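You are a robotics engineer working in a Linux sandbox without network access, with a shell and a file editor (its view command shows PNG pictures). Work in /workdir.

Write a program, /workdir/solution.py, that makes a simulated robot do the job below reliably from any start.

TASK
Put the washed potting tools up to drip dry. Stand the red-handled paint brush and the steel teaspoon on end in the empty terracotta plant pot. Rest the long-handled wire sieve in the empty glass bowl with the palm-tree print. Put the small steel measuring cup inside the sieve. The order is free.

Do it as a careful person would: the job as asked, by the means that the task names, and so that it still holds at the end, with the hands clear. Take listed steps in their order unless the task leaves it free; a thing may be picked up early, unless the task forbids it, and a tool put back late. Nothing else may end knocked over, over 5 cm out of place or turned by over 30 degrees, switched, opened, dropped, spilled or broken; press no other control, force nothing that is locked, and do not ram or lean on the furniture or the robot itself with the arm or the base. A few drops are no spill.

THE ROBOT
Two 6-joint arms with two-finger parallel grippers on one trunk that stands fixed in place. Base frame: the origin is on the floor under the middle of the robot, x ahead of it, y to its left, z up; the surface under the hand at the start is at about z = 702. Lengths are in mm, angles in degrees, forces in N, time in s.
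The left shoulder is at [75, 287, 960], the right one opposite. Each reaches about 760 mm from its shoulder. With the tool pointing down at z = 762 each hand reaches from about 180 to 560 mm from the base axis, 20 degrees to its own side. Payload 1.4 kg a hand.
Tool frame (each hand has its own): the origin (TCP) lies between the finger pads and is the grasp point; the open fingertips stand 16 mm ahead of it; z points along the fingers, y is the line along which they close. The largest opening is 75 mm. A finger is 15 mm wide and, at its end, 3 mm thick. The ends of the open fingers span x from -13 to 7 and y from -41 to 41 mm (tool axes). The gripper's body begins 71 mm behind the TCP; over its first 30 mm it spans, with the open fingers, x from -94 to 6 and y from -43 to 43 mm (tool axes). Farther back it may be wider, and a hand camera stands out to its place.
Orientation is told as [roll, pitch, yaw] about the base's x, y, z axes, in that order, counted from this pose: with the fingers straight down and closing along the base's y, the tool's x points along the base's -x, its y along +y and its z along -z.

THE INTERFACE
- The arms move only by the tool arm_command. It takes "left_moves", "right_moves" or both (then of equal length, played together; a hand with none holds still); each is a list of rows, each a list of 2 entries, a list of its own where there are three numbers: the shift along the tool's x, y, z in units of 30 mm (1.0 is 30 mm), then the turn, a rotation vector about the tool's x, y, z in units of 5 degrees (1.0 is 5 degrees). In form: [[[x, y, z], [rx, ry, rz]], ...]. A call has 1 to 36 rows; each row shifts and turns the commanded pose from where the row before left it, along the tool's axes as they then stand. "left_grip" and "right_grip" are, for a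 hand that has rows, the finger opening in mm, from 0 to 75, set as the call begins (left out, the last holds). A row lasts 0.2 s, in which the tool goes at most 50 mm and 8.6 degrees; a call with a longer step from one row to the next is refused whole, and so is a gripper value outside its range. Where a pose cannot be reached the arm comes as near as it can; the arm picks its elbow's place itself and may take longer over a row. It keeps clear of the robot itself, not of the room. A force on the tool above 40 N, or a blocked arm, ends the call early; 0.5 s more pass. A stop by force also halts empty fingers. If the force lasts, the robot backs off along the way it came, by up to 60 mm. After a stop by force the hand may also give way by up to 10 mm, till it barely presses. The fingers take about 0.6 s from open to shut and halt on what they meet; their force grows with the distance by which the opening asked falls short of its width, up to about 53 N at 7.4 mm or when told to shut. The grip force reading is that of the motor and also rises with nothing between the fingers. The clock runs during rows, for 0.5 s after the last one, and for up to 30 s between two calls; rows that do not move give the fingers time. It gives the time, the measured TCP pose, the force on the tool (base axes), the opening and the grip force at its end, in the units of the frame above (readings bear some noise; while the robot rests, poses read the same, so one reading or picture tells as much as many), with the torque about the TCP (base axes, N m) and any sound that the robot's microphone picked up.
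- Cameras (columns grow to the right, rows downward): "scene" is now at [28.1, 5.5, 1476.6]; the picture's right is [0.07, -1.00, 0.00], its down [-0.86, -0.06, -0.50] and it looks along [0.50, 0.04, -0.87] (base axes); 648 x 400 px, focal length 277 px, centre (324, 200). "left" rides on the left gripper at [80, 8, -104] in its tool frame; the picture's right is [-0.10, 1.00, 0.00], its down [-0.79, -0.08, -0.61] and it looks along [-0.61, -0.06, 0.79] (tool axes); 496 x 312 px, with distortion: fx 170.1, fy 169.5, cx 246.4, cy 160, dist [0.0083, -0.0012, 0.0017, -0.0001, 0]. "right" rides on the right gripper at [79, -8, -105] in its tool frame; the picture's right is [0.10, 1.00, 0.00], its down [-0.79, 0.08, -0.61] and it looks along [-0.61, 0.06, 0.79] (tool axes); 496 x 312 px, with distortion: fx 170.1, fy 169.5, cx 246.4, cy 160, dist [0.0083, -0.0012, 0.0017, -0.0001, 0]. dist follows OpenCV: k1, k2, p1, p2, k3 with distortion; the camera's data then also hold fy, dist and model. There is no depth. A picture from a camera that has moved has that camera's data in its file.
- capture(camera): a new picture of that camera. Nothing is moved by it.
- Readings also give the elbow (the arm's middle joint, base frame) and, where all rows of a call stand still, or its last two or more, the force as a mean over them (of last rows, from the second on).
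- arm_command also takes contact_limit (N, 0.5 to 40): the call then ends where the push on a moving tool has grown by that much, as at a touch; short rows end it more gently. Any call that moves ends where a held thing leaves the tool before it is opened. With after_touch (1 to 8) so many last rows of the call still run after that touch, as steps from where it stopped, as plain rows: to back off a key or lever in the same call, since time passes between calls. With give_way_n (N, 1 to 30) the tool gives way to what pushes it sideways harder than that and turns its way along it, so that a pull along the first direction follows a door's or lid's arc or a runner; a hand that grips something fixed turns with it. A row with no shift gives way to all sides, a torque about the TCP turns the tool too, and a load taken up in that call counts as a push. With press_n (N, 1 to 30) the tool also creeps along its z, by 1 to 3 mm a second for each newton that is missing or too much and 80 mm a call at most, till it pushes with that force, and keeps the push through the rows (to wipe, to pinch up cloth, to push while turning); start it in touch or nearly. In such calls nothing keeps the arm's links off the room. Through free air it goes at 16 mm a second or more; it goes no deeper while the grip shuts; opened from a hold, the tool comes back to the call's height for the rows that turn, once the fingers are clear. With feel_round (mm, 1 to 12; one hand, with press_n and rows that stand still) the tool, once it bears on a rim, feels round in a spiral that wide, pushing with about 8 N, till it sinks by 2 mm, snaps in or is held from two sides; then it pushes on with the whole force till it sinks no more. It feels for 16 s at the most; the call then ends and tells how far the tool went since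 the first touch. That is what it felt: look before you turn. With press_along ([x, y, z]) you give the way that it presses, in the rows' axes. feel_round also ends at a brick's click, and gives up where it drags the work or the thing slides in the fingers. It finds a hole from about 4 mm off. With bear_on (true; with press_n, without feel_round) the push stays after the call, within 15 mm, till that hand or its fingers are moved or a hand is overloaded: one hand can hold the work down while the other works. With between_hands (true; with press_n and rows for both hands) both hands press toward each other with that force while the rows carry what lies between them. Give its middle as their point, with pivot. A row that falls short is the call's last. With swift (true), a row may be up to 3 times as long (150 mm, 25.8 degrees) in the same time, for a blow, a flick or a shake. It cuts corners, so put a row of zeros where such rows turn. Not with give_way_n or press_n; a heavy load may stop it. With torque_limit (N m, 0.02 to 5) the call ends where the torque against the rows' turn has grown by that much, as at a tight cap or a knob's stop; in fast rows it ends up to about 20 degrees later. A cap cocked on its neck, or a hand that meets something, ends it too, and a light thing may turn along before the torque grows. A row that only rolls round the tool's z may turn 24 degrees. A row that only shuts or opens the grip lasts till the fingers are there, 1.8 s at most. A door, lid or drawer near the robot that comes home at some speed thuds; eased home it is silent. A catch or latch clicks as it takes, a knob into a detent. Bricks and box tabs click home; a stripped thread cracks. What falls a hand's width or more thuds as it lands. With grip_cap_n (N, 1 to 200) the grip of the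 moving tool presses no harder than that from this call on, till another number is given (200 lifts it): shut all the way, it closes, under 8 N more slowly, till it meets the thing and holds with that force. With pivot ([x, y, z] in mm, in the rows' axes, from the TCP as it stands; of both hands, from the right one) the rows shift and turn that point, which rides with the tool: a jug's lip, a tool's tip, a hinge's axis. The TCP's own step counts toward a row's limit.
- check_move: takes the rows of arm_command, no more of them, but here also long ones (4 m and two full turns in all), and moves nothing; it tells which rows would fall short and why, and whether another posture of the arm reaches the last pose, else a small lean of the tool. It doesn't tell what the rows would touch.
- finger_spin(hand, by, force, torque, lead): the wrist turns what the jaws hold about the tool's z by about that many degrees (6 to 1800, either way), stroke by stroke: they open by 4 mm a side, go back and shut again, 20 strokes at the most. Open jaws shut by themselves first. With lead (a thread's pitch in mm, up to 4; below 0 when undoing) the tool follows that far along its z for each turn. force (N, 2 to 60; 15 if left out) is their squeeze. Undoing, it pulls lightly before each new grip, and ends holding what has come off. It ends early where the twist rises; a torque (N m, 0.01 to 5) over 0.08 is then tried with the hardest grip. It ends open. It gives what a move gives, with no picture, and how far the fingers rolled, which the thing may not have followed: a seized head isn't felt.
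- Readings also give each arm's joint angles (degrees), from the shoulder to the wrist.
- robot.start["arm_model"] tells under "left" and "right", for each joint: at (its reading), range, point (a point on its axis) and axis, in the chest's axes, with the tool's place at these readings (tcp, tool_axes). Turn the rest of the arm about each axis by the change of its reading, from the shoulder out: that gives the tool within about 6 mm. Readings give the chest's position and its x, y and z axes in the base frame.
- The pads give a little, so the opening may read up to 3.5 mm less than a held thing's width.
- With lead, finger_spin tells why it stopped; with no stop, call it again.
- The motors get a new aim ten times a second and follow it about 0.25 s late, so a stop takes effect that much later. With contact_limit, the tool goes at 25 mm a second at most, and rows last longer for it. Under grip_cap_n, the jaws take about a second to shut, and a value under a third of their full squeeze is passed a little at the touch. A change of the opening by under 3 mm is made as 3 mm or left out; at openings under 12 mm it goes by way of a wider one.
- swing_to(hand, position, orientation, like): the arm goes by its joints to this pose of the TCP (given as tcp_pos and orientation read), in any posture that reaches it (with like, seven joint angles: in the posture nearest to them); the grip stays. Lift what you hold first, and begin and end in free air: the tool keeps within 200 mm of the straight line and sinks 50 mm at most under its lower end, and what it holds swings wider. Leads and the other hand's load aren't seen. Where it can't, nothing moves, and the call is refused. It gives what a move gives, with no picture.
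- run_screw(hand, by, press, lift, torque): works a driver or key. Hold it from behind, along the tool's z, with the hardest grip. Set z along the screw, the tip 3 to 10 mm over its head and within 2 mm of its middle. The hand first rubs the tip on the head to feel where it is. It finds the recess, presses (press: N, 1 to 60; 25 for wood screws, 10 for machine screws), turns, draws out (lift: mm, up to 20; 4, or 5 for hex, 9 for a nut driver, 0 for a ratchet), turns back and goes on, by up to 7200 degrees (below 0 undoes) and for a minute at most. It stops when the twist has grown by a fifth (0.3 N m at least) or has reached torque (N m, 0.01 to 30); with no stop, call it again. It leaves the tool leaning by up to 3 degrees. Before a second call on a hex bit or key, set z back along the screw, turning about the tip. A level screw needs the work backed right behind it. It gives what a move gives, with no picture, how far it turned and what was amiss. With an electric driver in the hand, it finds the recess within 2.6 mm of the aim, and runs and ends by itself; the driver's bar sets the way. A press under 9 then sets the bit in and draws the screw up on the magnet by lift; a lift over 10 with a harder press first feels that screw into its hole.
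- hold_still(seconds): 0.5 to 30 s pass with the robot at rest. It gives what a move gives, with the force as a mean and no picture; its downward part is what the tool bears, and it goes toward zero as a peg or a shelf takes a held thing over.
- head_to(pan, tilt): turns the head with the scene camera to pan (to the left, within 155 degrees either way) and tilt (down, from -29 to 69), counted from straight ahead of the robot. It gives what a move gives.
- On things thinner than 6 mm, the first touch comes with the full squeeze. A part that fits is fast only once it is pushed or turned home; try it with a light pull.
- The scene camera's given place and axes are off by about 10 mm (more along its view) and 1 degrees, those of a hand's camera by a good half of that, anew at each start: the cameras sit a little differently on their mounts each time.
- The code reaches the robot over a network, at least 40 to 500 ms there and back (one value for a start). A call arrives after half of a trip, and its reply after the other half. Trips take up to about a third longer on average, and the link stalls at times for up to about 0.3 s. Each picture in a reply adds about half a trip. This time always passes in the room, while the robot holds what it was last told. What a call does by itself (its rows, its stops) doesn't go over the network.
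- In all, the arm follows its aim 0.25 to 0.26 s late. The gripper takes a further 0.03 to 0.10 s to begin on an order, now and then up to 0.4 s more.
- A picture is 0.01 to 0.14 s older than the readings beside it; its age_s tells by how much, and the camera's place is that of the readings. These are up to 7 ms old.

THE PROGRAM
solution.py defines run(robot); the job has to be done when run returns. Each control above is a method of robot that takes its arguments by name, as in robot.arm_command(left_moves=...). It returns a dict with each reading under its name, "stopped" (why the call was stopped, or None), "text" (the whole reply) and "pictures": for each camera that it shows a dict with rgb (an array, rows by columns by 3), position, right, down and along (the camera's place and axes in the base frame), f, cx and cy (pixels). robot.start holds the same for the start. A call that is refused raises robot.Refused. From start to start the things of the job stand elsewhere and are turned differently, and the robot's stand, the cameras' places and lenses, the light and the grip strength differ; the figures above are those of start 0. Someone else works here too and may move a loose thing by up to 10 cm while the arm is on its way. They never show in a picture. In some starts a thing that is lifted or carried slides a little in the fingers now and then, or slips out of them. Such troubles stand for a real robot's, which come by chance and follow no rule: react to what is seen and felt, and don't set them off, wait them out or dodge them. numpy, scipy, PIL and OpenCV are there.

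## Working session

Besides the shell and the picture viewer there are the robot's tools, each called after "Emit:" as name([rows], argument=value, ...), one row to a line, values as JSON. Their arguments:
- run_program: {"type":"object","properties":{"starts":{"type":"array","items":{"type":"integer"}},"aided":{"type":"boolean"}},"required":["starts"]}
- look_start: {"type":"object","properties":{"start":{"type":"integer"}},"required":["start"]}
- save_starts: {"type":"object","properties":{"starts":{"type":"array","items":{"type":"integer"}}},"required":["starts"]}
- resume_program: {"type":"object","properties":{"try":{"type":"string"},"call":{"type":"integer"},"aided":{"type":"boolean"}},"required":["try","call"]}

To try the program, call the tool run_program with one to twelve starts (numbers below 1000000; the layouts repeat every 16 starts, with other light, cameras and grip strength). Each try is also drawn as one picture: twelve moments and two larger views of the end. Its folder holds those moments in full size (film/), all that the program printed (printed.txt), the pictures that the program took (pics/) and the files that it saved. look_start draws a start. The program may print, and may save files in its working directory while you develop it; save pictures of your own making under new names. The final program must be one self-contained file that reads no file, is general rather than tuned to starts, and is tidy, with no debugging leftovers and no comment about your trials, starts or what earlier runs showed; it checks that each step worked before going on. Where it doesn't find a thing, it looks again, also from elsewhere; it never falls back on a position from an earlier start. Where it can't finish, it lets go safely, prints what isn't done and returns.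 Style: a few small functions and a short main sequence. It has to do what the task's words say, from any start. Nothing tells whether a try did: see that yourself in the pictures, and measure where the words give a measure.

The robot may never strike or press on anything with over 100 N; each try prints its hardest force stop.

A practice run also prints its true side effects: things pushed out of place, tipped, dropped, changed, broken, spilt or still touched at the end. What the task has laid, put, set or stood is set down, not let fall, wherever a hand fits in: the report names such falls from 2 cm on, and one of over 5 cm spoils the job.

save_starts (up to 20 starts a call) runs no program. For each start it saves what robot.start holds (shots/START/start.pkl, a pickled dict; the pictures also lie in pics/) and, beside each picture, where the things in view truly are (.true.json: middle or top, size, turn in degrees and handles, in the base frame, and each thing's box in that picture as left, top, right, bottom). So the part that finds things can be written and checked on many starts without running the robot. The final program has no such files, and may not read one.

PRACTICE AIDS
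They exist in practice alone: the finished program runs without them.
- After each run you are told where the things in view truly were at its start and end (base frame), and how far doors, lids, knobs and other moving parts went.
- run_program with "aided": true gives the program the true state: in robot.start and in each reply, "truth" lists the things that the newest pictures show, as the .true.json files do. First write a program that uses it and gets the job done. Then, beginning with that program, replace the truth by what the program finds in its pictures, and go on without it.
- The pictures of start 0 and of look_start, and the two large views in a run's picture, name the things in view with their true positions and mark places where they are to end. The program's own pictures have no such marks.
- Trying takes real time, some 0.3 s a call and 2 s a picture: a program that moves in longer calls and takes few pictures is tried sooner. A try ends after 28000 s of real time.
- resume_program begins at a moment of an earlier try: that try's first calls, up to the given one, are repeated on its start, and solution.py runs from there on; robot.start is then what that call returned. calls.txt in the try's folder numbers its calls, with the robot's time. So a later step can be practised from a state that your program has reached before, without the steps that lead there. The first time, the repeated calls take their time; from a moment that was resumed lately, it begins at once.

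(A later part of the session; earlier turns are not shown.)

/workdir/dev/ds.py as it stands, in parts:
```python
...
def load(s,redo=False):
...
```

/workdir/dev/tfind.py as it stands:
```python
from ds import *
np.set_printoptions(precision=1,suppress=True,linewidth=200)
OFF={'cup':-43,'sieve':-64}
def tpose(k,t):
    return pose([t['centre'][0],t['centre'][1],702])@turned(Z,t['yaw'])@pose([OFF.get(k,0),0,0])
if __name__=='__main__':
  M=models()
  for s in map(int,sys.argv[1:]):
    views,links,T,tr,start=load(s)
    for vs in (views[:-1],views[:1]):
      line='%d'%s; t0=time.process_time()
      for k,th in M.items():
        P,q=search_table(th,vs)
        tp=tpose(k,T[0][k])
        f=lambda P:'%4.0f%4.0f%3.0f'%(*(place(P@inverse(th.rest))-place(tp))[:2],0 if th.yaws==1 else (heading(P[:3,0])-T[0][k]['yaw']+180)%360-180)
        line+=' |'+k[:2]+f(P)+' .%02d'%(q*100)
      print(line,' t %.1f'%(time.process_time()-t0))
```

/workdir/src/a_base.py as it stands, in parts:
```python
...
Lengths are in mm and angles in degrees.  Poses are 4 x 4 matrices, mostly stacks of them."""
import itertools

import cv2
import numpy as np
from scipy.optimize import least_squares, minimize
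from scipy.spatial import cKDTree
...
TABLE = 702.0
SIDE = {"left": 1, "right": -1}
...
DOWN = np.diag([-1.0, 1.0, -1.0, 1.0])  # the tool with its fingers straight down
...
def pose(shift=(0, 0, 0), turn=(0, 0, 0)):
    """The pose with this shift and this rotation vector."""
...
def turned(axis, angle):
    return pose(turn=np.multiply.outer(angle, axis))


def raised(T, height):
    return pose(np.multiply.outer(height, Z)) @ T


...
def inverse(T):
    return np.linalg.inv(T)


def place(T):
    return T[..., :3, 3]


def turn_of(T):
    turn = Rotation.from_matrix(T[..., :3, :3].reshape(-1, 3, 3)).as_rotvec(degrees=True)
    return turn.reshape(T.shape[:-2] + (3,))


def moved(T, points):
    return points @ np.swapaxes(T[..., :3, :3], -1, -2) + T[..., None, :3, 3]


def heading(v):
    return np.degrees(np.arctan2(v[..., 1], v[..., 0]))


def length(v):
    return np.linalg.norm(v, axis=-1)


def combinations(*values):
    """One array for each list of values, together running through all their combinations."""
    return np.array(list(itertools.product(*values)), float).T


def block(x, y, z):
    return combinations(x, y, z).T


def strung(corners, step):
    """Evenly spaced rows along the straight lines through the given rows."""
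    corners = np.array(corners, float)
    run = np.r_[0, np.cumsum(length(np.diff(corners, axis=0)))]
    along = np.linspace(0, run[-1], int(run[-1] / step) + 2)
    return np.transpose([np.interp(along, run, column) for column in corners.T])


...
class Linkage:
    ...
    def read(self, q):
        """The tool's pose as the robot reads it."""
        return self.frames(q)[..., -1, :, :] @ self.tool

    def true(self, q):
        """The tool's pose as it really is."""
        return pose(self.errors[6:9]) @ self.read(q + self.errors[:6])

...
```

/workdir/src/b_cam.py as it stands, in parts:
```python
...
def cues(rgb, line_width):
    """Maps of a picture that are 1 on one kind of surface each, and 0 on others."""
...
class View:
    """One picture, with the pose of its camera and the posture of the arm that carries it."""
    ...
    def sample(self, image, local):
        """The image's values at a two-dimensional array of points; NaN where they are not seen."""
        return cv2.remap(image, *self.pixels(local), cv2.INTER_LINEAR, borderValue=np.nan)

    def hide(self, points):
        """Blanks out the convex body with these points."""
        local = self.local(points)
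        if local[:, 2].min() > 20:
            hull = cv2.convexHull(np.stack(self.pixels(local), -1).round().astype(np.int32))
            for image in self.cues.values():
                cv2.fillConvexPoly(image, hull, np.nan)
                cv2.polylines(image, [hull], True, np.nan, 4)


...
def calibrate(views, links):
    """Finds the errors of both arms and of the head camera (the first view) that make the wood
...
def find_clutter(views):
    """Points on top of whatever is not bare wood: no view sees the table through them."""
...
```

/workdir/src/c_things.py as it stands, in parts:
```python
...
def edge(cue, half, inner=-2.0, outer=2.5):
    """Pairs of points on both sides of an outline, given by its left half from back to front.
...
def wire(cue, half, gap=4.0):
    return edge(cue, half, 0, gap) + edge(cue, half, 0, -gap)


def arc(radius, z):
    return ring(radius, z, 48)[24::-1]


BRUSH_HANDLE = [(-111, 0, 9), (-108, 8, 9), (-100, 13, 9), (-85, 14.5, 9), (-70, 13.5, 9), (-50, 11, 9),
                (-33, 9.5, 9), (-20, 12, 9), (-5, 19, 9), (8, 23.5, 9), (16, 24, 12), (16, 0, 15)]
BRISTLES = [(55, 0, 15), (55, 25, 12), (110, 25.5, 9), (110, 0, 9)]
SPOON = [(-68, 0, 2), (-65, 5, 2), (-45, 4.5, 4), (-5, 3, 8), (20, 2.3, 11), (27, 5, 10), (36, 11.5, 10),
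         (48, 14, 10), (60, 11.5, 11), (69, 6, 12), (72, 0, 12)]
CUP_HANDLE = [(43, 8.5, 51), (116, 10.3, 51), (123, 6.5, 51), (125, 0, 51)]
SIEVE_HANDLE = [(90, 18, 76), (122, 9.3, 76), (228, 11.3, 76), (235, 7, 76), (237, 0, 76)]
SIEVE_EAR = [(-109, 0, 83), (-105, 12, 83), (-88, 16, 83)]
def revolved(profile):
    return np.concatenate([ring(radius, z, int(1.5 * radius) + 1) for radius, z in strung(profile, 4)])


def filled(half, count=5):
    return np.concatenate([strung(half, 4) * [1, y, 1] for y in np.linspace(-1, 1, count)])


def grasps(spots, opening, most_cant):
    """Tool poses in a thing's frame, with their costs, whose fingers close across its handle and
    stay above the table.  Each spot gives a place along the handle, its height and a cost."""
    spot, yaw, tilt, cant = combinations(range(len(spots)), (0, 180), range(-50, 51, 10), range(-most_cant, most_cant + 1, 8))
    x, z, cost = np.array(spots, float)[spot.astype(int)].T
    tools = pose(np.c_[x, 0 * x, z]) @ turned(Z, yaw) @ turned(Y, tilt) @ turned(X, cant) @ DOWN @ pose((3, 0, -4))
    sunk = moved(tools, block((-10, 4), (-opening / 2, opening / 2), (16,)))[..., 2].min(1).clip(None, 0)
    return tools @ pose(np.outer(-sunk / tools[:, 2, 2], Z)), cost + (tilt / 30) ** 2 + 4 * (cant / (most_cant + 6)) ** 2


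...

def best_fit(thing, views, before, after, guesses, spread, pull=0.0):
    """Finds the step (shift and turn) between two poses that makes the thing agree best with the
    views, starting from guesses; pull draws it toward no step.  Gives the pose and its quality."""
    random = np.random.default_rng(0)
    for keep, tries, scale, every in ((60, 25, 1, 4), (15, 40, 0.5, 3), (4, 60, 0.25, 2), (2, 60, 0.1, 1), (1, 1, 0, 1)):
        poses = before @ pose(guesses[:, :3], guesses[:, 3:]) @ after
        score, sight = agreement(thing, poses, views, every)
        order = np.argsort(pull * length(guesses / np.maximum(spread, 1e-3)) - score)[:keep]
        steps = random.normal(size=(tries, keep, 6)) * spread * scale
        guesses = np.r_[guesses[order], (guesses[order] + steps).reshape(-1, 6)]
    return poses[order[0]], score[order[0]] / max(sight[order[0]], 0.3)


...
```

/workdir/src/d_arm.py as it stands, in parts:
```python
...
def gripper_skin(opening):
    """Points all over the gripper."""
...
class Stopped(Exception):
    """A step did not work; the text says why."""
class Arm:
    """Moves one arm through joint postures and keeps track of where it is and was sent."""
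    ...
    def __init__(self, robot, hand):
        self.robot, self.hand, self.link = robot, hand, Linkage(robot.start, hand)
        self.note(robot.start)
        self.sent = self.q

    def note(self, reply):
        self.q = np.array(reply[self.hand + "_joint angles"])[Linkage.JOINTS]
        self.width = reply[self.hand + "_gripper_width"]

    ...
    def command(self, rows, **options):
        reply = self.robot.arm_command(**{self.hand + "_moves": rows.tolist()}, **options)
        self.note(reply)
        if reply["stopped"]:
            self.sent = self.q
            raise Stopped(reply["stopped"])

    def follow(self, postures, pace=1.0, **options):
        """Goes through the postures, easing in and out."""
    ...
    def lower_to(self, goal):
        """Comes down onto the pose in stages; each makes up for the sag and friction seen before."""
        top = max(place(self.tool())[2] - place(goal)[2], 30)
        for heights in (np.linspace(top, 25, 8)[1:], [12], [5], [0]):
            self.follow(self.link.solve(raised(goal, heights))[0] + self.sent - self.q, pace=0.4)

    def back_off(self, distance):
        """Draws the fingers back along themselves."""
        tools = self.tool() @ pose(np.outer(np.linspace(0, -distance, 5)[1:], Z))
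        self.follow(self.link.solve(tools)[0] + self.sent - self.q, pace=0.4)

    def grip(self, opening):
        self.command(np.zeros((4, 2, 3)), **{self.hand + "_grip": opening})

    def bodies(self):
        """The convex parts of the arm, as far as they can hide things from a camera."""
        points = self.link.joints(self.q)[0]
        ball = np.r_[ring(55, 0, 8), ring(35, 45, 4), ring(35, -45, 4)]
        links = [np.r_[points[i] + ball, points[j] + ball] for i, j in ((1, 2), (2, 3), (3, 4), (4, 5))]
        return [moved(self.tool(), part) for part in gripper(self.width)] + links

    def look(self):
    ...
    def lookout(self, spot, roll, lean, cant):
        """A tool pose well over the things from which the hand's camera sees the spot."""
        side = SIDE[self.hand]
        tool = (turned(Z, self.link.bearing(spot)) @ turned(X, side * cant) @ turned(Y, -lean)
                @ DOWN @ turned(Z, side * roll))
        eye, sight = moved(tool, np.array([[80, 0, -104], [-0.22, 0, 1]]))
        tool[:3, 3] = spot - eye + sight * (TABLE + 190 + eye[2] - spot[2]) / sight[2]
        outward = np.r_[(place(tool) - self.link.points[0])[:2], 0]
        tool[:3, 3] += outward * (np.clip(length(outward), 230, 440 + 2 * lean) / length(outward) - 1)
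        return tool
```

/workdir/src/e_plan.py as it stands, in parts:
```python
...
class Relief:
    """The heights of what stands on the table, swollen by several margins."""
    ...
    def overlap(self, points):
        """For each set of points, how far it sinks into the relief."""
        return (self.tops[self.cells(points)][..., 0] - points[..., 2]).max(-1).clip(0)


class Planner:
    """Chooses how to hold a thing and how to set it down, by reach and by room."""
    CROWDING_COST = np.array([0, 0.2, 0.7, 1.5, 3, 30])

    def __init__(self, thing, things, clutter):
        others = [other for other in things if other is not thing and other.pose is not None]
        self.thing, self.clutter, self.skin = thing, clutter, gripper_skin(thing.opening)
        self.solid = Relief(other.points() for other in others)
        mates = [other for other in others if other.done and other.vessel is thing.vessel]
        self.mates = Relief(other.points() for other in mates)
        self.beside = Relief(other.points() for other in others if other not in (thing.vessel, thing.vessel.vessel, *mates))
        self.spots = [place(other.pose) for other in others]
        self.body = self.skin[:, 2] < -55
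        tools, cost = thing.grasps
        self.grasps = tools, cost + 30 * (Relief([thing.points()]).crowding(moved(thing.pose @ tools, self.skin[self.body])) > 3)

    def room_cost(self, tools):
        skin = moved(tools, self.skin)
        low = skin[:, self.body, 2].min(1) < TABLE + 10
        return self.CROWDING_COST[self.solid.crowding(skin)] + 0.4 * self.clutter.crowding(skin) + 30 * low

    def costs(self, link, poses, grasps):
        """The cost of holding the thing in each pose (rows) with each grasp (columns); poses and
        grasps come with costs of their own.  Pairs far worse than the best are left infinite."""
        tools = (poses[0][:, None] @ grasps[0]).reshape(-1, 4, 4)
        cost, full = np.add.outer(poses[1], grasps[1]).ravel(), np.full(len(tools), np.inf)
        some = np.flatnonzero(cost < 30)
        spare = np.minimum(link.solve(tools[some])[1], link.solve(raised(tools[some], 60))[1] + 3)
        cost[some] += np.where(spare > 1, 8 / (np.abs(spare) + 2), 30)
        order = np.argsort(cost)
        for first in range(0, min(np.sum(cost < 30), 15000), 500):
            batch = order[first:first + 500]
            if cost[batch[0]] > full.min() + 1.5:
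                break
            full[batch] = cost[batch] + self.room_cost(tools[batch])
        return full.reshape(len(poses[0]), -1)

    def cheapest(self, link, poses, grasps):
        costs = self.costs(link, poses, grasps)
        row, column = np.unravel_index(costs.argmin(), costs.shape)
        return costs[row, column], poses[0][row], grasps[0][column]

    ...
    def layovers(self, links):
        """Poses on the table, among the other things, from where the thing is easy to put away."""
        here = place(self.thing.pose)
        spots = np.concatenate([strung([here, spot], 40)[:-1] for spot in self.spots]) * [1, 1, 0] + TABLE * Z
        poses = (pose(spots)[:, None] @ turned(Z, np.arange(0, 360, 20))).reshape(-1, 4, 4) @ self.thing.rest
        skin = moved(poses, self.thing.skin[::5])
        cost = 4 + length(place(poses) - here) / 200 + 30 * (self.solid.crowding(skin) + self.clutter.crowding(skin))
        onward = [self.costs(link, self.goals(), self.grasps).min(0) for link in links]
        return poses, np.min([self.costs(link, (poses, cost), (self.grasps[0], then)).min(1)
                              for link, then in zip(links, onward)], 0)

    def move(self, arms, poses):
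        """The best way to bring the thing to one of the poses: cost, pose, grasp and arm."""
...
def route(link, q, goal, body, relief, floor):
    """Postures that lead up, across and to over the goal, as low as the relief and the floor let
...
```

```bash
cd /workdir; cat dev/showfit.py; cat dev/ds.py; cat dev/tplan.py; python dev/showfit.py 006_start3:59 006_start5:59 006_start6:59 006_start7:62,144 2>&1 | tail -3
```

```text
from tfind import *
def loadfits(run):
    F,start=pickle.load(open('/workdir/runs/%s/fits.pkl'%run,'rb')); return F,start
def view(d):
    v=View.__new__(View); v.__dict__.update(d); v.cues=cues(v.rgb,9 if v.hand else 5)
    o=np.unpackbits(d['open'])[:v.rgb.shape[0]*v.rgb.shape[1]].reshape(v.rgb.shape[:2])
    for c in v.cues.values(): c[o==0]=np.nan
    return v
if __name__=='__main__':
    M={t.name:t for t in models()}; ims=[]
    for a in sys.argv[1:]:
        run,ns=a.split(':'); F,start=loadfits(run)
        for n in map(int,ns.split(',')):
            hits=[(f,d) for f in F for d in f[3] if d['n']==n]
            if not hits:
                p=glob.glob('/workdir/runs/%s/pics/*%03d*.png'%(run,n)); print(n,p); ims.append(cv2.resize(cv2.imread(p[0])[...,::-1],(496,312))); continue
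            v=view(hits[0][1]); im=v.rgb.copy(); im[np.isnan(v.cues['red'])]//=np.array([1,1,2],np.uint8)
            A=np.eye(3)[:2]; 
            if not v.hand:
                c=np.array(v.pixels(v.local(place(hits[0][0][2][0])[None])))[:,0]; A=np.array([[2.5,0,248-2.5*c[0]],[0,2.5,170-2.5*c[1]]])
            im=cv2.warpAffine(im,A,(496,312),flags=cv2.INTER_CUBIC)
            for f,d in hits:
                if f[2][0] is None: continue
                pts=np.concatenate([p.mean(1) for _,p in M[f[1]].edges])
                for x,y in np.array(v.pixels(v.local(moved(f[2][0],pts)))).T@A[:,:2].T+A[:,2]:
                    cv2.circle(im,(int(np.clip(x,-999,999)*8),int(np.clip(y,-999,999)*8)),6,(0,255,255),-1,cv2.LINE_AA,3)
            cv2.putText(im,'%s %d'%(run,n),(3,14),0,.5,(255,255,0),1,cv2.LINE_AA); ims.append(im)
    from over import save
    save(ims,3)
import pickle, sys, os, time, glob
def build(parts=('a_base','b_cam','c_things','d_arm','e_plan')):
    src=''
    for p in parts:
        f='/workdir/src/%s.py'%p
        if os.path.exists(f): exec(compile(open(f).read(),f,'exec'),G)
G={}
build()
globals().update({k:v for k,v in G.items() if not k.startswith('__')})
NAMES={'brush':'paint brush','pot':'clay plant pot','spoon':'teaspoon','cup':'measuring cup','sieve':'sieve','bowl':'medium palm-print bowl'}
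def mkview(d):
    v=View.__new__(View); v.__dict__.update(d)
    if 'open' in d:
        v.cues=cues(v.rgb,9 if v.hand else 5); v.focal=v.focal.tolist(); v.centre=v.centre.tolist(); v.dist=v.dist.tolist()[:4]
        for c in v.cues.values(): c[v.open==0]=np.nan
    return v
def raw(s):
    f=glob.glob('/workdir/runs/00[45]_start%d/log.pkl'%s)[0]
    out,start=pickle.load(open(f,'rb'))
    return [mkview(d) for d,_ in out],[t for _,t in out],start
def load(s,redo=False):
    c='/workdir/dev/cache_%d.pkl'%s
    views,truths,start=raw(s)
    links={h:Linkage(start,h) for h in SIDE}
    if redo or not os.path.exists(c):
        t=time.process_time()
        head,good=calibrate(views[:-1],links)
        views[-1].pose=views[-1].given@head
        print(s,'cal %.1fs'%(time.process_time()-t),good)
        pickle.dump(([v.pose for v in views],{h:l.errors for h,l in links.items()}),open(c,'wb'))
    P,E=pickle.load(open(c,'rb'))
    for v,p in zip(views,P): v.pose=p
    for h in links: links[h].errors=E[h]
    tr=[{t['name']:t for t in truths[i]} for i in (0,-1)]
    return views,links,[{k:T.get(n) for k,n in NAMES.items()} for T in tr],tr,start
if __name__=='__main__':
    np.set_printoptions(precision=1,suppress=True,linewidth=200)
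    for s in map(int,sys.argv[1:]):
        v,l,*_=load(s,True)
        for h in l: print('  ',h,l[h].errors)
from tfind import *
import json
KEY={'brush':'brush','plant pot':'pot','teaspoon':'spoon','measuring cup':'cup','sieve':'sieve','glass bowl':'bowl'}
def layout(s):
    st=pickle.load(open('/workdir/shots/%d/start.pkl'%s,'rb'))
    f=[x for x in glob.glob('/workdir/shots/%d/**/*scene*.true.json'%s,recursive=True)][0]
    J=json.load(open(f)); J=J if isinstance(J,list) else J.get('things',J)
    return st,{t['name']:t for t in J}
class A:
    def __init__(s,st,h): s.hand=h; s.link=Linkage(st,h)
def desc(th,r):
    cost,goal,g,arm=r; z=g[:3,2]; tz=(goal@g)[:3,2]
    return '%s %s%4.1f x%4.0f t%3.0f c%3.0f h%4.0f p%3.0f'%(KEY[th.name][:2],arm.hand[0],cost,g[0,3],np.degrees(np.arcsin(z[0])),np.degrees(np.arcsin(z[1])),heading(goal[:3,0]*(1 if abs(goal[2,0])<.7 else np.sign(goal[2,0]))),np.degrees(np.arccos(-tz[2])))
if __name__=='__main__':
  M=models()
  for s in map(int,sys.argv[1:]):
    st,T=layout(s); arms=[A(st,h) for h in SIDE]
    for th in M: th.done=False; k=KEY[th.name]; th.pose=tpose(k,T[NAMES[k]])@th.rest
    line='%2d'%s; t0=time.time()
    for th in M[2:]:
        p=Planner(th,M,Relief([])); r=p.move(arms,p.goals())
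        if r[0]>7:
            r2=p.move(arms,p.layovers([a.link for a in arms]))
            if r2[0]<r[0]:
                line+=' |(%.0f) via '%r[0]+desc(th,r2)+str(place(r2[1])[:2].round()); th.pose=r2[1]; r=p.move(arms,p.goals())
        line+=' |'+desc(th,r); th.pose=r[1]; th.done=True
    print(line,'%.1fs'%(time.time()-t0))
```

View /tmp/m.png

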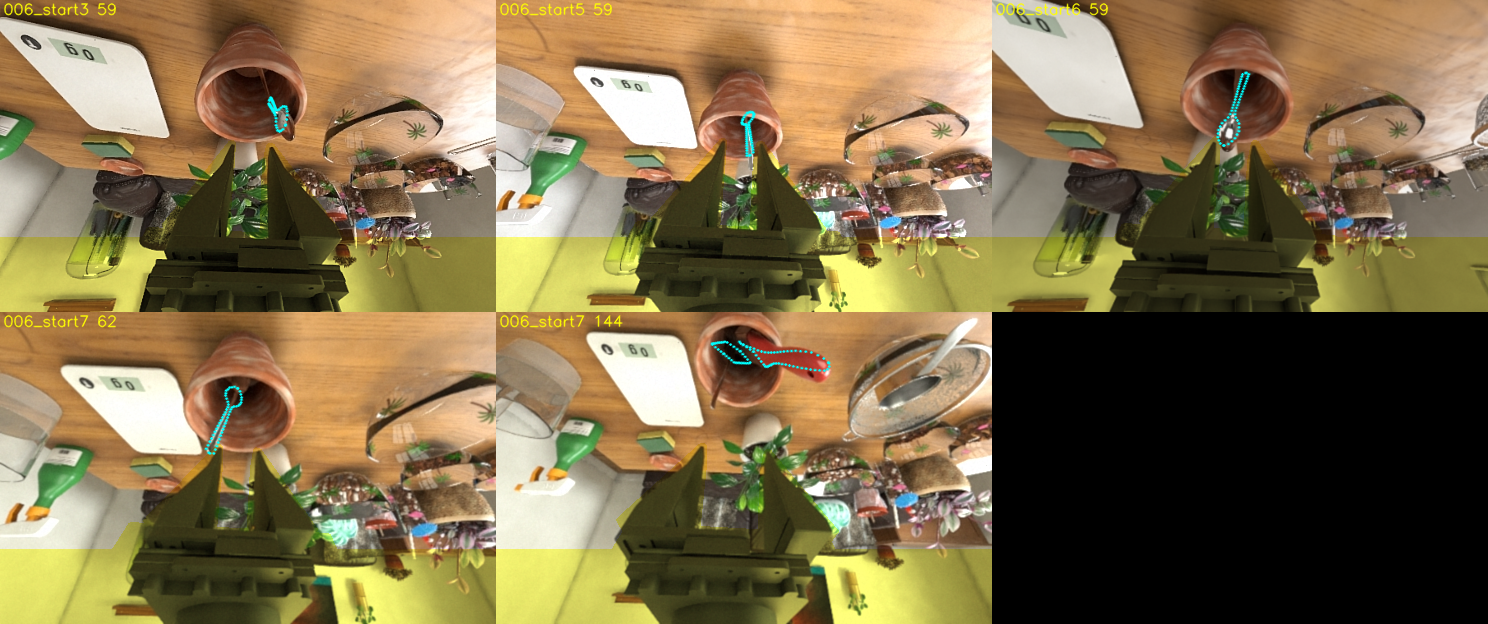

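```bash
cd /workdir; cp -r src src_v1; python - <<'EOF'
import re
s=open('src/a_base.py').read()
s=s.replace("import itertools\n","import itertools\nfrom contextlib import suppress\n").replace("import least_squares, minimize","import least_squares")
open('src/a_base.py','w').write(s)

s=open('src/c_things.py').read()
a=s.index('def grasps(')
s=s[:a]+'''def grasps(spots, opening):
    """Tool poses in a thing's frame, with their costs, whose fingers close across its handle and
    stay above the table.  Each spot gives a place along the handle, its height and a cost."""
    spot, yaw, tilt, cant = combinations(range(len(spots)), (0, 180), range(-50, 51, 10), (-8, 0, 8))
    x, z, cost = np.array(spots, float)[spot.astype(int)].T
    tools = pose(np.c_[x, 0 * x, z]) @ turned(Z, yaw) @ turned(Y, tilt) @ turned(X, cant) @ DOWN @ pose((3, 0, -4))
    sunk = moved(tools, block((-10, 4), (-opening / 2, opening / 2), (16,)))[..., 2].min(1).clip(None, 0)
    return tools @ pose(np.outer(-sunk / tools[:, 2, 2], Z)), cost + (tilt / 30) ** 2 + (cant / 8) ** 2


def on_end(skin, ends, offsets, leans):
    """Poses in the pot's frame, with their costs, of a thing that stands on one of its ends."""
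    end, side, offset, lean, spin = combinations(range(len(ends)), range(0, 360, 15), offsets, leans, range(0, 360, 30))
    x, z = np.array(ends, float)[end.astype(int)].T
    poses = (turned(Z, side) @ pose(np.outer(offset, X)) @ turned(Y, lean) @ turned(Z, spin)
             @ turned(Y, 90 * np.sign(x)) @ pose(-np.c_[x, 0 * x, z]))
    cost = np.abs(lean - leans[0]) / 16 + np.abs(offset - offsets[0]) / 16 + 0.3 * np.sin(np.radians(spin)) ** 2
    return raised(poses, 13 - moved(poses, skin[::5])[..., 2].min(1)), cost


def nested(centre, own_centre, tilts, roll):
    """Poses in a round vessel's frame, with their costs, of a thing that turns about a centre."""
    side, tilt, cant = combinations(range(0, 360, 5), tilts, (-1, 0, 1))
    poses = pose(centre * Z) @ turned(Z, side) @ turned(Y, tilt) @ turned(X, cant * roll) @ pose(-own_centre * Z)
    return poses, np.abs(tilt - tilts[0]) / 5 + 1.5 * np.abs(cant)


class Thing:
    """A thing's looks and shape, and what is known of its place."""
    vessel, pivot, tilts, slack = None, 0, (0,), (3, 3, 0, 0, 0, 0)

    def __init__(self, name, least, edges, skin):
        """A fit counts as a sighting if its quality is over least."""
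        self.name, self.least, self.edges, self.skin = name, least, edges, skin
        self.pose, self.in_doubt, self.lost, self.done = None, False, False, False

    def points(self):
        return moved(self.pose, self.skin)

    def rests(self):
        """The ways in which it may lie on the table."""
        return pose((TABLE + self.pivot) * Z) @ turned(Y, self.tilts) @ pose(-self.pivot * Z)


class Utensil(Thing):
    """A thing to put away, with the ways to hold it, to set it in its vessel and to rest there."""
    slack = (3, 3, 0, 0, 0, 2)

    def __init__(self, *looks, widths, spots, vessel, goals, stands):
        super().__init__(*looks)
        self.widths, self.opening, self.tries = widths, widths[1] + 20, 0
        self.grasps, self.vessel, self.goals, self.stands = grasps(spots, self.opening), vessel, goals, stands[0]


def models():
    edges = edge("clay", arc(61, 111), -3, 3) + edge("clay", arc(41, 4), -3, 3) + edge("dark", arc(54, 115))
    pot = Thing("plant pot", 0.11, edges, revolved([(0, 9), (32, 9), (53, 115), (61, 113)]))

    edges = edge("line", arc(83, 77), 0, 7) + edge("line", arc(83, 77), 0, -20)
    bowl = Thing("glass bowl", 0.18, edges, revolved([(0, 8), (40, 10), (70, 40), (81, 81), (84, 81)]))

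    skin, ends = filled(SPOON), [(-68, 2), (72, 11)]
    spoon = Utensil("teaspoon", 0.15, edge("steel", SPOON), skin,
                    widths=(2, 9), spots=[(10, 9, 0), (-25, 6, 1)], vessel=pot,
                    goals=on_end(skin, ends, (8, 0), (18, 12, 6)), stands=on_end(skin, ends, (-20, 0, 15), (15, 28)))

    edges = (edge("steel", arc(88, 82), -4, 4) + wire("steel", SIEVE_HANDLE) + wire("line", SIEVE_HANDLE)
             + wire("steel", SIEVE_EAR))
    skin = np.r_[revolved(SIEVE_MESH), filled(SIEVE_HANDLE), filled(SIEVE_EAR)]
    sieve = Utensil("sieve", 0.09, edges, skin,
                    widths=(19, 29), spots=[(135, 76, 0), (165, 76, 1.5)], vessel=bowl,
                    goals=nested(108, 82, (3, 0, -3), 5), stands=nested(108, 82, (-4, 4, 12), 6))
    sieve.pivot, sieve.tilts, sieve.slack = 81, (5, 19), (3, 3, 0, 3, 3, 2)  # it rocks on its round bottom

    edges = edge("steel", arc(40, 51)[:-2]) + edge("steel", CUP_HANDLE)
    skin = np.r_[revolved([(0, 1), (34, 1), (40, 51)]), filled(CUP_HANDLE)]
    cup = Utensil("measuring cup", 0.2, edges, skin,
                  widths=(16, 23), spots=[(108, 51, 0)], vessel=sieve,
                  goals=nested(82, 68, (-16, -20), 10), stands=nested(80, 68, (-14, -22, -30), 12))

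    skin = np.concatenate([filled(BRUSH_HANDLE[:-1] + BRISTLES[1:3], 11) * [1, 1, 0] + z * Z for z in (1, 16)])
    brush = Utensil("brush", 0.22, edge("red", BRUSH_HANDLE) + edge("dark", BRISTLES), skin,
                    widths=(17, 33), spots=[(-35, 9, 0), (-75, 9, 0.5)], vessel=pot,
                    goals=on_end(skin, [(110, 9)], (0, -7, 7), (18, 12, 6)),
                    stands=on_end(skin, [(110, 9), (-111, 9)], (-15, 5), (18, 30)))
    return [pot, bowl, spoon, sieve, cup, brush]


def agreement(thing, poses, views, every=1):
    """For each pose: how well the thing's edges show in the views, and how much of them is in sight."""
    score, sight = np.zeros((2, len(poses)))
    for view in views:
        local = (inverse(view.pose) @ poses).astype(np.float32)
        for cue, pairs in thing.edges:
            points = pairs[::every].reshape(-1, 3).astype(np.float32)
            values = view.sample(view.cues[cue], moved(local, points))
            contrast = values[:, ::2] - values[:, 1::2]
            score += np.nansum(contrast, 1)
            sight += np.isfinite(contrast).sum(1)
    count = sum(len(pairs[::every]) for _, pairs in thing.edges)
    return score / count, sight / count


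def best_fit(thing, views, before, after, guesses, spread, pull=0.0):
    """Finds the step (shift and turn) between two poses that makes the thing agree best with the
    views, starting from guesses; pull draws it toward no step.  Gives the pose and its quality."""
    random = np.random.default_rng(0)
    for keep, tries, scale, every in (60, 25, 1, 4), (15, 40, 0.5, 3), (4, 60, 0.25, 2), (2, 60, 0.1, 1), (1, 1, 0, 1):
        poses = before @ pose(guesses[:, :3], guesses[:, 3:]) @ after
        score, sight = agreement(thing, poses, views, every)
        order = np.argsort(pull * length(guesses / np.maximum(spread, 1e-3)) - score)[:keep]
        steps = random.normal(size=(tries, keep, 6)) * spread * scale
        guesses = np.r_[guesses[order], (guesses[order] + steps).reshape(-1, 6)]
    return poses[order[0]], score[order[0]] / max(sight[order[0]], 0.6)


def fit_near(thing, views, frame, guess, spread, pull):
    """Fits a thing close to a guess, with the given spread along and about the frame's axes."""
    guesses = np.random.default_rng(0).normal(size=(2000, 6)) * spread * np.linspace(0, 3, 2000)[:, None]
    return best_fit(thing, views, frame, inverse(frame) @ guess, guesses, spread, pull)


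def nudge(thing, views, guess):
    """Fits a thing at rest close to a guess."""
    frame = pose(place(guess @ pose(thing.pivot * Z)), heading(guess[:3, 0]) * Z)
    return fit_near(thing, views, frame, guess, thing.slack, 0.005)


def in_hand(thing, views, tool, hold):
    """Fits a held thing, which may have slid or swung between the fingers."""
    return fit_near(thing, views, tool, tool @ hold, (2.5, 2, 1.5, 4, 4, 2), 0.01)


def search_level(thing, views, middle, reach):
    """Finds a thing that is shifted and turned on the level from a pose; the first view has to show it."""
    shifts = np.arange(-reach, reach, 6)
    guesses = combinations(shifts, shifts, [0], [0], [0], range(0, 360 if thing.vessel else 1, 10)).T
    before, after = pose(place(middle)), pose(-place(middle)) @ middle
    score = np.concatenate([agreement(thing, before @ pose(some[:, :3], some[:, 3:]) @ after, views[:1], 4)[0]
                            for some in np.array_split(guesses, len(guesses) // 5000 + 1)])
    found, _ = best_fit(thing, views, before, after, guesses[np.argsort(-score)[:2000]], (3, 3, 0, 0, 0, 4))
    return nudge(thing, views, found)


def search_table(thing, views, spot=(480, 0), reach=400):
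    """Finds a thing that lies on the table within reach of the spot."""
    fits = [search_level(thing, views, pose((*spot[:2], 0)) @ rest, reach) for rest in thing.rests()]
    return max(fits, key=lambda fit: fit[1])


def search_vessel(thing, views):
    """Finds a thing that rests in its vessel."""
    guesses = np.c_[place(thing.stands), turn_of(thing.stands)]
    return best_fit(thing, views, thing.vessel.pose, np.eye(4), guesses, (4, 4, 3, 5, 5, 5))
'''
s=s.replace('SIEVE_HANDLE = [','SIEVE_MESH = [(0, 0), (31, 6), (58, 24), (76, 51), (82, 82), (86, 82)]\nSIEVE_HANDLE = [')
open('src/c_things.py','w').write(s)

s=open('src/d_arm.py').read()
s=s.replace('''        reply = self.robot.arm_command(**{self.hand + "_moves": rows.tolist()}, **options)
''','''        try:
            reply = self.robot.arm_command(**{self.hand + "_moves": rows.tolist()}, **options)
        except self.robot.Refused as refusal:
            reply = {**self.robot.hold_still(seconds=0.5), "stopped": str(refusal)}
''')
open('src/d_arm.py','w').write(s)

s=open('src/e_plan.py').read()
s=s.replace('''spots = np.concatenate([strung([here, spot], 40)[:-1] for spot in self.spots]) * [1, 1, 0] + TABLE * Z
        poses = (pose(spots)[:, None] @ turned(Z, np.arange(0, 360, 20))).reshape(-1, 4, 4) @ self.thing.rest''','''spots = np.concatenate([strung([here, spot], 40)[:-1] for spot in self.spots]) * [1, 1, 0]
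        poses = (pose(spots)[:, None] @ turned(Z, np.arange(0, 360, 20))).reshape(-1, 4, 4) @ self.thing.rests()[0]''')
open('src/e_plan.py','w').write(s)

s=open('src/b_cam.py').read()
s=s.replace('''    def hide(self, points):
        """Blanks out the convex body with these points."""''','''    def hide(self, points, margin=2):
        """Blanks out the convex body with these points."""''').replace("cv2.polylines(image, [hull], True, np.nan, 4)","cv2.polylines(image, [hull], True, np.nan, 2 * margin)")
open('src/b_cam.py','w').write(s)
EOF
cat > src/f_main.py <<'EOF'


# ------------------------------------------------------------------ the job

# Spots on the table for the left hand to look at, each with the roll, lean and cant of the tool.
LOOKOUTS = [(400, 260, 70, 5, -10), (520, 260, 0, 25, 10), (450, 260, -75, 10, 0),
            (570, 30, -45, 22, -12), (450, 0, 25, 24, 12), (350, 0, 75, 0, -5)]
CLOSE_LOOKS = [(60, 20, -10), (0, 28, 0), (-60, 20, 10)]
MOST_TRIES = 6


class Bench:
    """The robot, and what it knows of the table."""

    def __init__(self, robot):
        self.robot, self.things = robot, models()
        self.utensils = [thing for thing in self.things if thing.vessel]
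        self.arms = [Arm(robot, hand) for hand in SIDE]
        self.head, self.clutter = None, np.zeros((0, 3))

    # Moving about

    def travel(self, arm, goal, height, load=None, hold=None):
        """Brings the tool over the goal, with hand and load at least so high over the table."""
        known = [thing.points() for thing in self.things if thing is not load and thing.pose is not None]
        body = gripper_skin(arm.width)
        if load:
            body = np.r_[body, moved(hold, load.skin[::3])]
        postures = route(arm.link, arm.q, goal, body, Relief(known + [self.clutter]), TABLE + height)
        arm.follow(postures, pace=0.6 if load else 1)

    def park(self, arm):
        if np.abs(arm.q - arm.PARKED).max() > 15:
            self.travel(arm, arm.link.true(arm.PARKED), 160)

    # Looking

    def overview(self):
        view = View(self.robot.capture(camera="scene")["pictures"]["scene"])
        if self.head is not None:
            view.pose = view.given @ self.head
        for arm in self.arms:
            for body in arm.bodies():
                view.hide(body)
        return view

    def tour(self, arm, lookouts):
        """A view from each of the lookouts."""
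        views = []
        for lookout in lookouts:
            self.travel(arm, arm.lookout(*lookout), 160)
            views.append(arm.look())
        self.park(arm)
        return views

    def survey(self):
        """Views of the whole table from the head and from both hands."""
        views = []
        for arm in self.arms:
            views += self.tour(arm, [((x, SIDE[arm.hand] * y, TABLE + 30), *manner) for x, y, *manner in LOOKOUTS])
        return [self.overview()] + views

    def get_ready(self):
        """Calibrates the arms and cameras and finds the things."""
        self.robot.head_to(pan=0, tilt=57)
        views = self.survey()
        head, matches = calibrate(views, {arm.hand: arm.link for arm in self.arms})
        if np.median(matches) < 20:
            raise Stopped("the views of the table do not agree")
        for thing in self.things:
            thing.pose, quality = search_table(thing, views)
            thing.in_doubt = quality < thing.least
        clutter = find_clutter(views)
        known = cKDTree(np.concatenate([thing.points()[:, :2] for thing in self.things]))
        self.head, self.clutter = head, clutter[known.query(clutter[:, :2])[0] > 25]

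    def locate(self, thing, views, *region):
        """Finds a thing on the table or in its vessel; tells whether it was seen."""
        found, quality = search_table(thing, views, *region)
        inside, quality_inside = search_vessel(thing, views) if thing.vessel else (None, 0)
        if quality > max(thing.least, quality_inside):
            thing.pose, thing.done = found, False
        elif quality_inside > thing.least / 2:
            thing.pose, thing.done = inside, True
        else:
            return False
        return True

    def inspect(self, doubted):
        """Looks closely at where a thing was, and all over the table if it is not there."""
        spot = place(doubted.pose) * [1, 1, 0] + (TABLE + 60) * Z
        arm = min(self.arms, key=lambda arm: length(spot - arm.link.points[0]))
        views = self.tour(arm, [(spot, *manner) for manner in CLOSE_LOOKS])
        views.insert(0, self.overview())
        for thing in self.things:
            if thing is doubted or length((place(thing.pose) - spot)[:2]) < 90:
                thing.lost = not (self.locate(thing, views, place(thing.pose), 160) or self.locate(thing, self.survey()))
                thing.in_doubt = False

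    def track(self, thing, views):
        """Follows a thing that may have been shifted; tells whether the views show it."""
        found, quality = nudge(thing, views, thing.pose)
        elsewhere, quality_there = search_level(thing, views, thing.pose, 130)
        if quality_there > 1.3 * max(quality, thing.least):
            found, quality = elsewhere, quality_there
        if quality > thing.least:
            thing.in_doubt |= length(moved(found, thing.skin) - thing.points()).max() > 25
            thing.pose = found
        return quality > thing.least

    def watch(self, views, *excepted):
        """Follows those things on the table that do not show where they were."""
        for thing in self.things:
            if not (thing.done or thing.lost or thing in excepted) and missing(thing, views):
                thing.in_doubt = True
                self.track(thing, views)

    def take_stock(self):
        """With the hands out of the way, makes sure where everything is."""
        for arm in self.arms:
            self.park(arm)
        if self.head is None:
            self.get_ready()
        self.watch([self.overview()])
        for thing in self.things:
            if thing.in_doubt:
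                self.inspect(thing)

    # Handling

    def planner(self, thing):
        return Planner(thing, self.things, Relief([self.clutter]))

    def pick(self, arm, thing, grasp):
        """Shuts the fingers on the thing; gives its pose in the tool's frame."""
        arm.grip(thing.opening)
        self.travel(arm, raised(thing.pose @ grasp, 60), 50)
        views = [self.overview(), arm.look()]
        self.watch(views, thing)
        seen = self.track(thing, views)
        shifted, thing.in_doubt = thing.in_doubt, True
        if shifted or not seen or self.planner(thing).blocked(thing.pose @ grasp):
            raise Stopped("things are not where they were")
        arm.lower_to(thing.pose @ grasp)
        arm.grip(0)
        if not thing.widths[0] < arm.width < thing.widths[1]:
            arm.grip(thing.opening)
            raise Stopped("the fingers did not take it properly")
        hold = inverse(arm.tool()) @ thing.pose
        return pose(-(hold @ grasp)[1, 3] * Y) @ hold

    def see_hold(self, arm, thing, hold):
        """Looks at how a thing lies in the hand now; gives that, and the views of all else."""
        views = [self.overview(), arm.look()]
        found, _ = in_hand(thing, views, arm.tool(), hold)
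        for view in views:
            view.hide(moved(found, thing.skin), 5)
        self.watch(views, thing, thing.vessel)
        return inverse(arm.tool()) @ found, views

    def aim(self, arm, thing, hold, views):
        """The pose in its vessel, as that is seen now, which suits the thing's hold best."""
        if not self.track(thing.vessel, views) and missing(thing.vessel, views):
            thing.vessel.in_doubt = True
            raise Stopped(f"the {thing.vessel.name} is not where it was")
        planner = self.planner(thing)
        poses, cost = planner.goals()
        cost += length(turn_of(inverse(arm.tool() @ hold) @ poses)) / 20
        cost, goal, _ = planner.cheapest(arm.link, (poses, cost), (inverse(hold)[None], [0]))
        if cost >= planner.NO_WAY:
            raise Stopped(f"the {thing.vessel.name} is out of reach with this hold")
        return goal

    def put(self, arm, thing, hold, goal, final):
        """Lifts the thing, carries it over the goal and lowers it."""
        self.travel(arm, raised(arm.tool(), 50), 30, thing, hold)
        hold, _ = self.see_hold(arm, thing, hold)
        for _ in range(4):
            self.travel(arm, goal @ inverse(hold), 30, thing, hold)
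            hold, views = self.see_hold(arm, thing, hold)
            if final:
                goal = self.aim(arm, thing, hold, views)
            tool = goal @ inverse(hold)
            if length((place(tool) - place(arm.tool()))[:2]) < 25 and length(turn_of(inverse(arm.tool()) @ tool)) < 10:
                break
        self.travel(arm, tool, 30, thing, hold)
        arm.lower_to(tool)

    def put_away(self, thing):
        """Brings a thing into its vessel or, where no grasp allows that, to a handier place."""
        planner = self.planner(thing)
        cost, goal, grasp, arm = direct = planner.move(self.arms, planner.goals())
        if cost > 7:
            layover = planner.move(self.arms, planner.layovers([arm.link for arm in self.arms]))
            cost, goal, grasp, arm = min(direct, layover, key=lambda way: way[0])
        if cost >= planner.NO_WAY:
            raise Stopped("there is no room to take it")
        hold = self.pick(arm, thing, grasp)
        try:
            self.put(arm, thing, hold, goal, final=goal is direct[1])
        except Stopped:
            if arm.width > thing.widths[0] and not arm.slipped:
                with suppress(Stopped):
                    self.put(arm, thing, hold, thing.pose, final=False)
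            raise
        finally:
            thing.pose = arm.tool() @ hold
            arm.grip(thing.opening)
            arm.back_off(40)

    def next_utensil(self):
        """The least tried of those that can be put away now, if any."""
        ready = [thing for thing in self.utensils if not (thing.done or thing.lost or thing.vessel.lost)
                 and (thing.vessel.done or not thing.vessel.vessel) and thing.tries < MOST_TRIES]
        return min(ready, key=lambda thing: thing.tries, default=None)


def run(robot):
    bench = Bench(robot)
    for _ in range(5 * MOST_TRIES):
        try:
            bench.take_stock()
            thing = bench.next_utensil()
            if thing is None:
                break
            thing.tries += 1
            bench.put_away(thing)
        except Stopped as reason:
            print(f"A step failed: {reason}")
    for thing in bench.utensils:
        if thing.lost or not thing.done:
            print(f"Not done: the {thing.name} is not seen in the {thing.vessel.name}.")
EOF
python - <<'EOF'
s=open('/workdir/src/c_things.py').read()
s=s.replace('''def best_fit(''','''def missing(thing, views):
    """Whether the views show a thing's place well, but not the thing."""
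    score, sight = agreement(thing, thing.pose[None], views)
    return sight[0] > 0.5 and score[0] < 0.5 * thing.least * sight[0]


def best_fit(''',1)
open('/workdir/src/c_things.py','w').write(s)
s=open('/workdir/src/e_plan.py').read()
s=s.replace("    CROWDING_COST = np.array([0, 0.2, 0.7, 1.5, 3, 30])\n","    NO_WAY = 30\n    CROWDING_COST = np.array([0, 0.2, 0.7, 1.5, 3, NO_WAY])\n")
s=s.replace("cost + 30 * (Relief","cost + self.NO_WAY * (Relief").replace("+ 30 * low","+ self.NO_WAY * low").replace("cost < 30","cost < self.NO_WAY").replace("+ 2), 30)","+ 2), self.NO_WAY)").replace("+ 30 * (self.solid","+ self.NO_WAY * (self.solid")
s=s.replace('''    def costs(self''','''    def blocked(self, tool):
        """Whether the hand would run well into another thing."""
        return self.solid.overlap(moved(tool, self.skin)) > 12

    def costs(self''')
open('/workdir/src/e_plan.py','w').write(s)
s=open('/workdir/src/d_arm.py').read()
s=s.replace('''        self.note(reply)
        if reply["stopped"]:''','''        self.note(reply)
        self.slipped = "left the tool" in (reply["stopped"] or "")
        if reply["stopped"]:''').replace("        self.sent = self.q\n\n    def note","        self.sent, self.slipped = self.q, False\n\n    def note")
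s=s.replace("        side = SIDE[self.hand]\n        tool = (turned","        side, spot = SIDE[self.hand], np.array(spot)\n        tool = (turned")
open('/workdir/src/d_arm.py','w').write(s)
EOF
cat dev/tfind.py; cat dev/t5.py
```

```text
from ds import *
np.set_printoptions(precision=1,suppress=True,linewidth=200)
OFF={'cup':-43,'sieve':-64}
def tpose(k,t):
    return pose([t['centre'][0],t['centre'][1],702])@turned(Z,t['yaw'])@pose([OFF.get(k,0),0,0])
if __name__=='__main__':
  M=models()
  for s in map(int,sys.argv[1:]):
    views,links,T,tr,start=load(s)
    for vs in (views[:-1],views[:1]):
      line='%d'%s; t0=time.process_time()
      for k,th in M.items():
        P,q=search_table(th,vs)
        tp=tpose(k,T[0][k])
        f=lambda P:'%4.0f%4.0f%3.0f'%(*(place(P@inverse(th.rest))-place(tp))[:2],0 if th.yaws==1 else (heading(P[:3,0])-T[0][k]['yaw']+180)%360-180)
        line+=' |'+k[:2]+f(P)+' .%02d'%(q*100)
      print(line,' t %.1f'%(time.process_time()-t0))
from showfit import *
M={t.name:t for t in models()}
for run in sys.argv[1:]:
    F,start=loadfits(run); first={}
    for label,name,r,vs,a,truth in F:
        if label!='hand': continue
        hold=first.setdefault(name,a[1]); views=[view(d) for d in vs]
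        P,q=in_hand(M[name],views,a[0],hold); d=inverse(a[0])@P@inverse(hold)
        print(run,vs[1]['n'],name,'q%.2f'%q,place(d),turn_of(d),'score %.3f nominal %.3f'%(agreement(M[name],P[None],views)[0][0],agreement(M[name],(a[0]@hold)[None],views)[0][0]))
```

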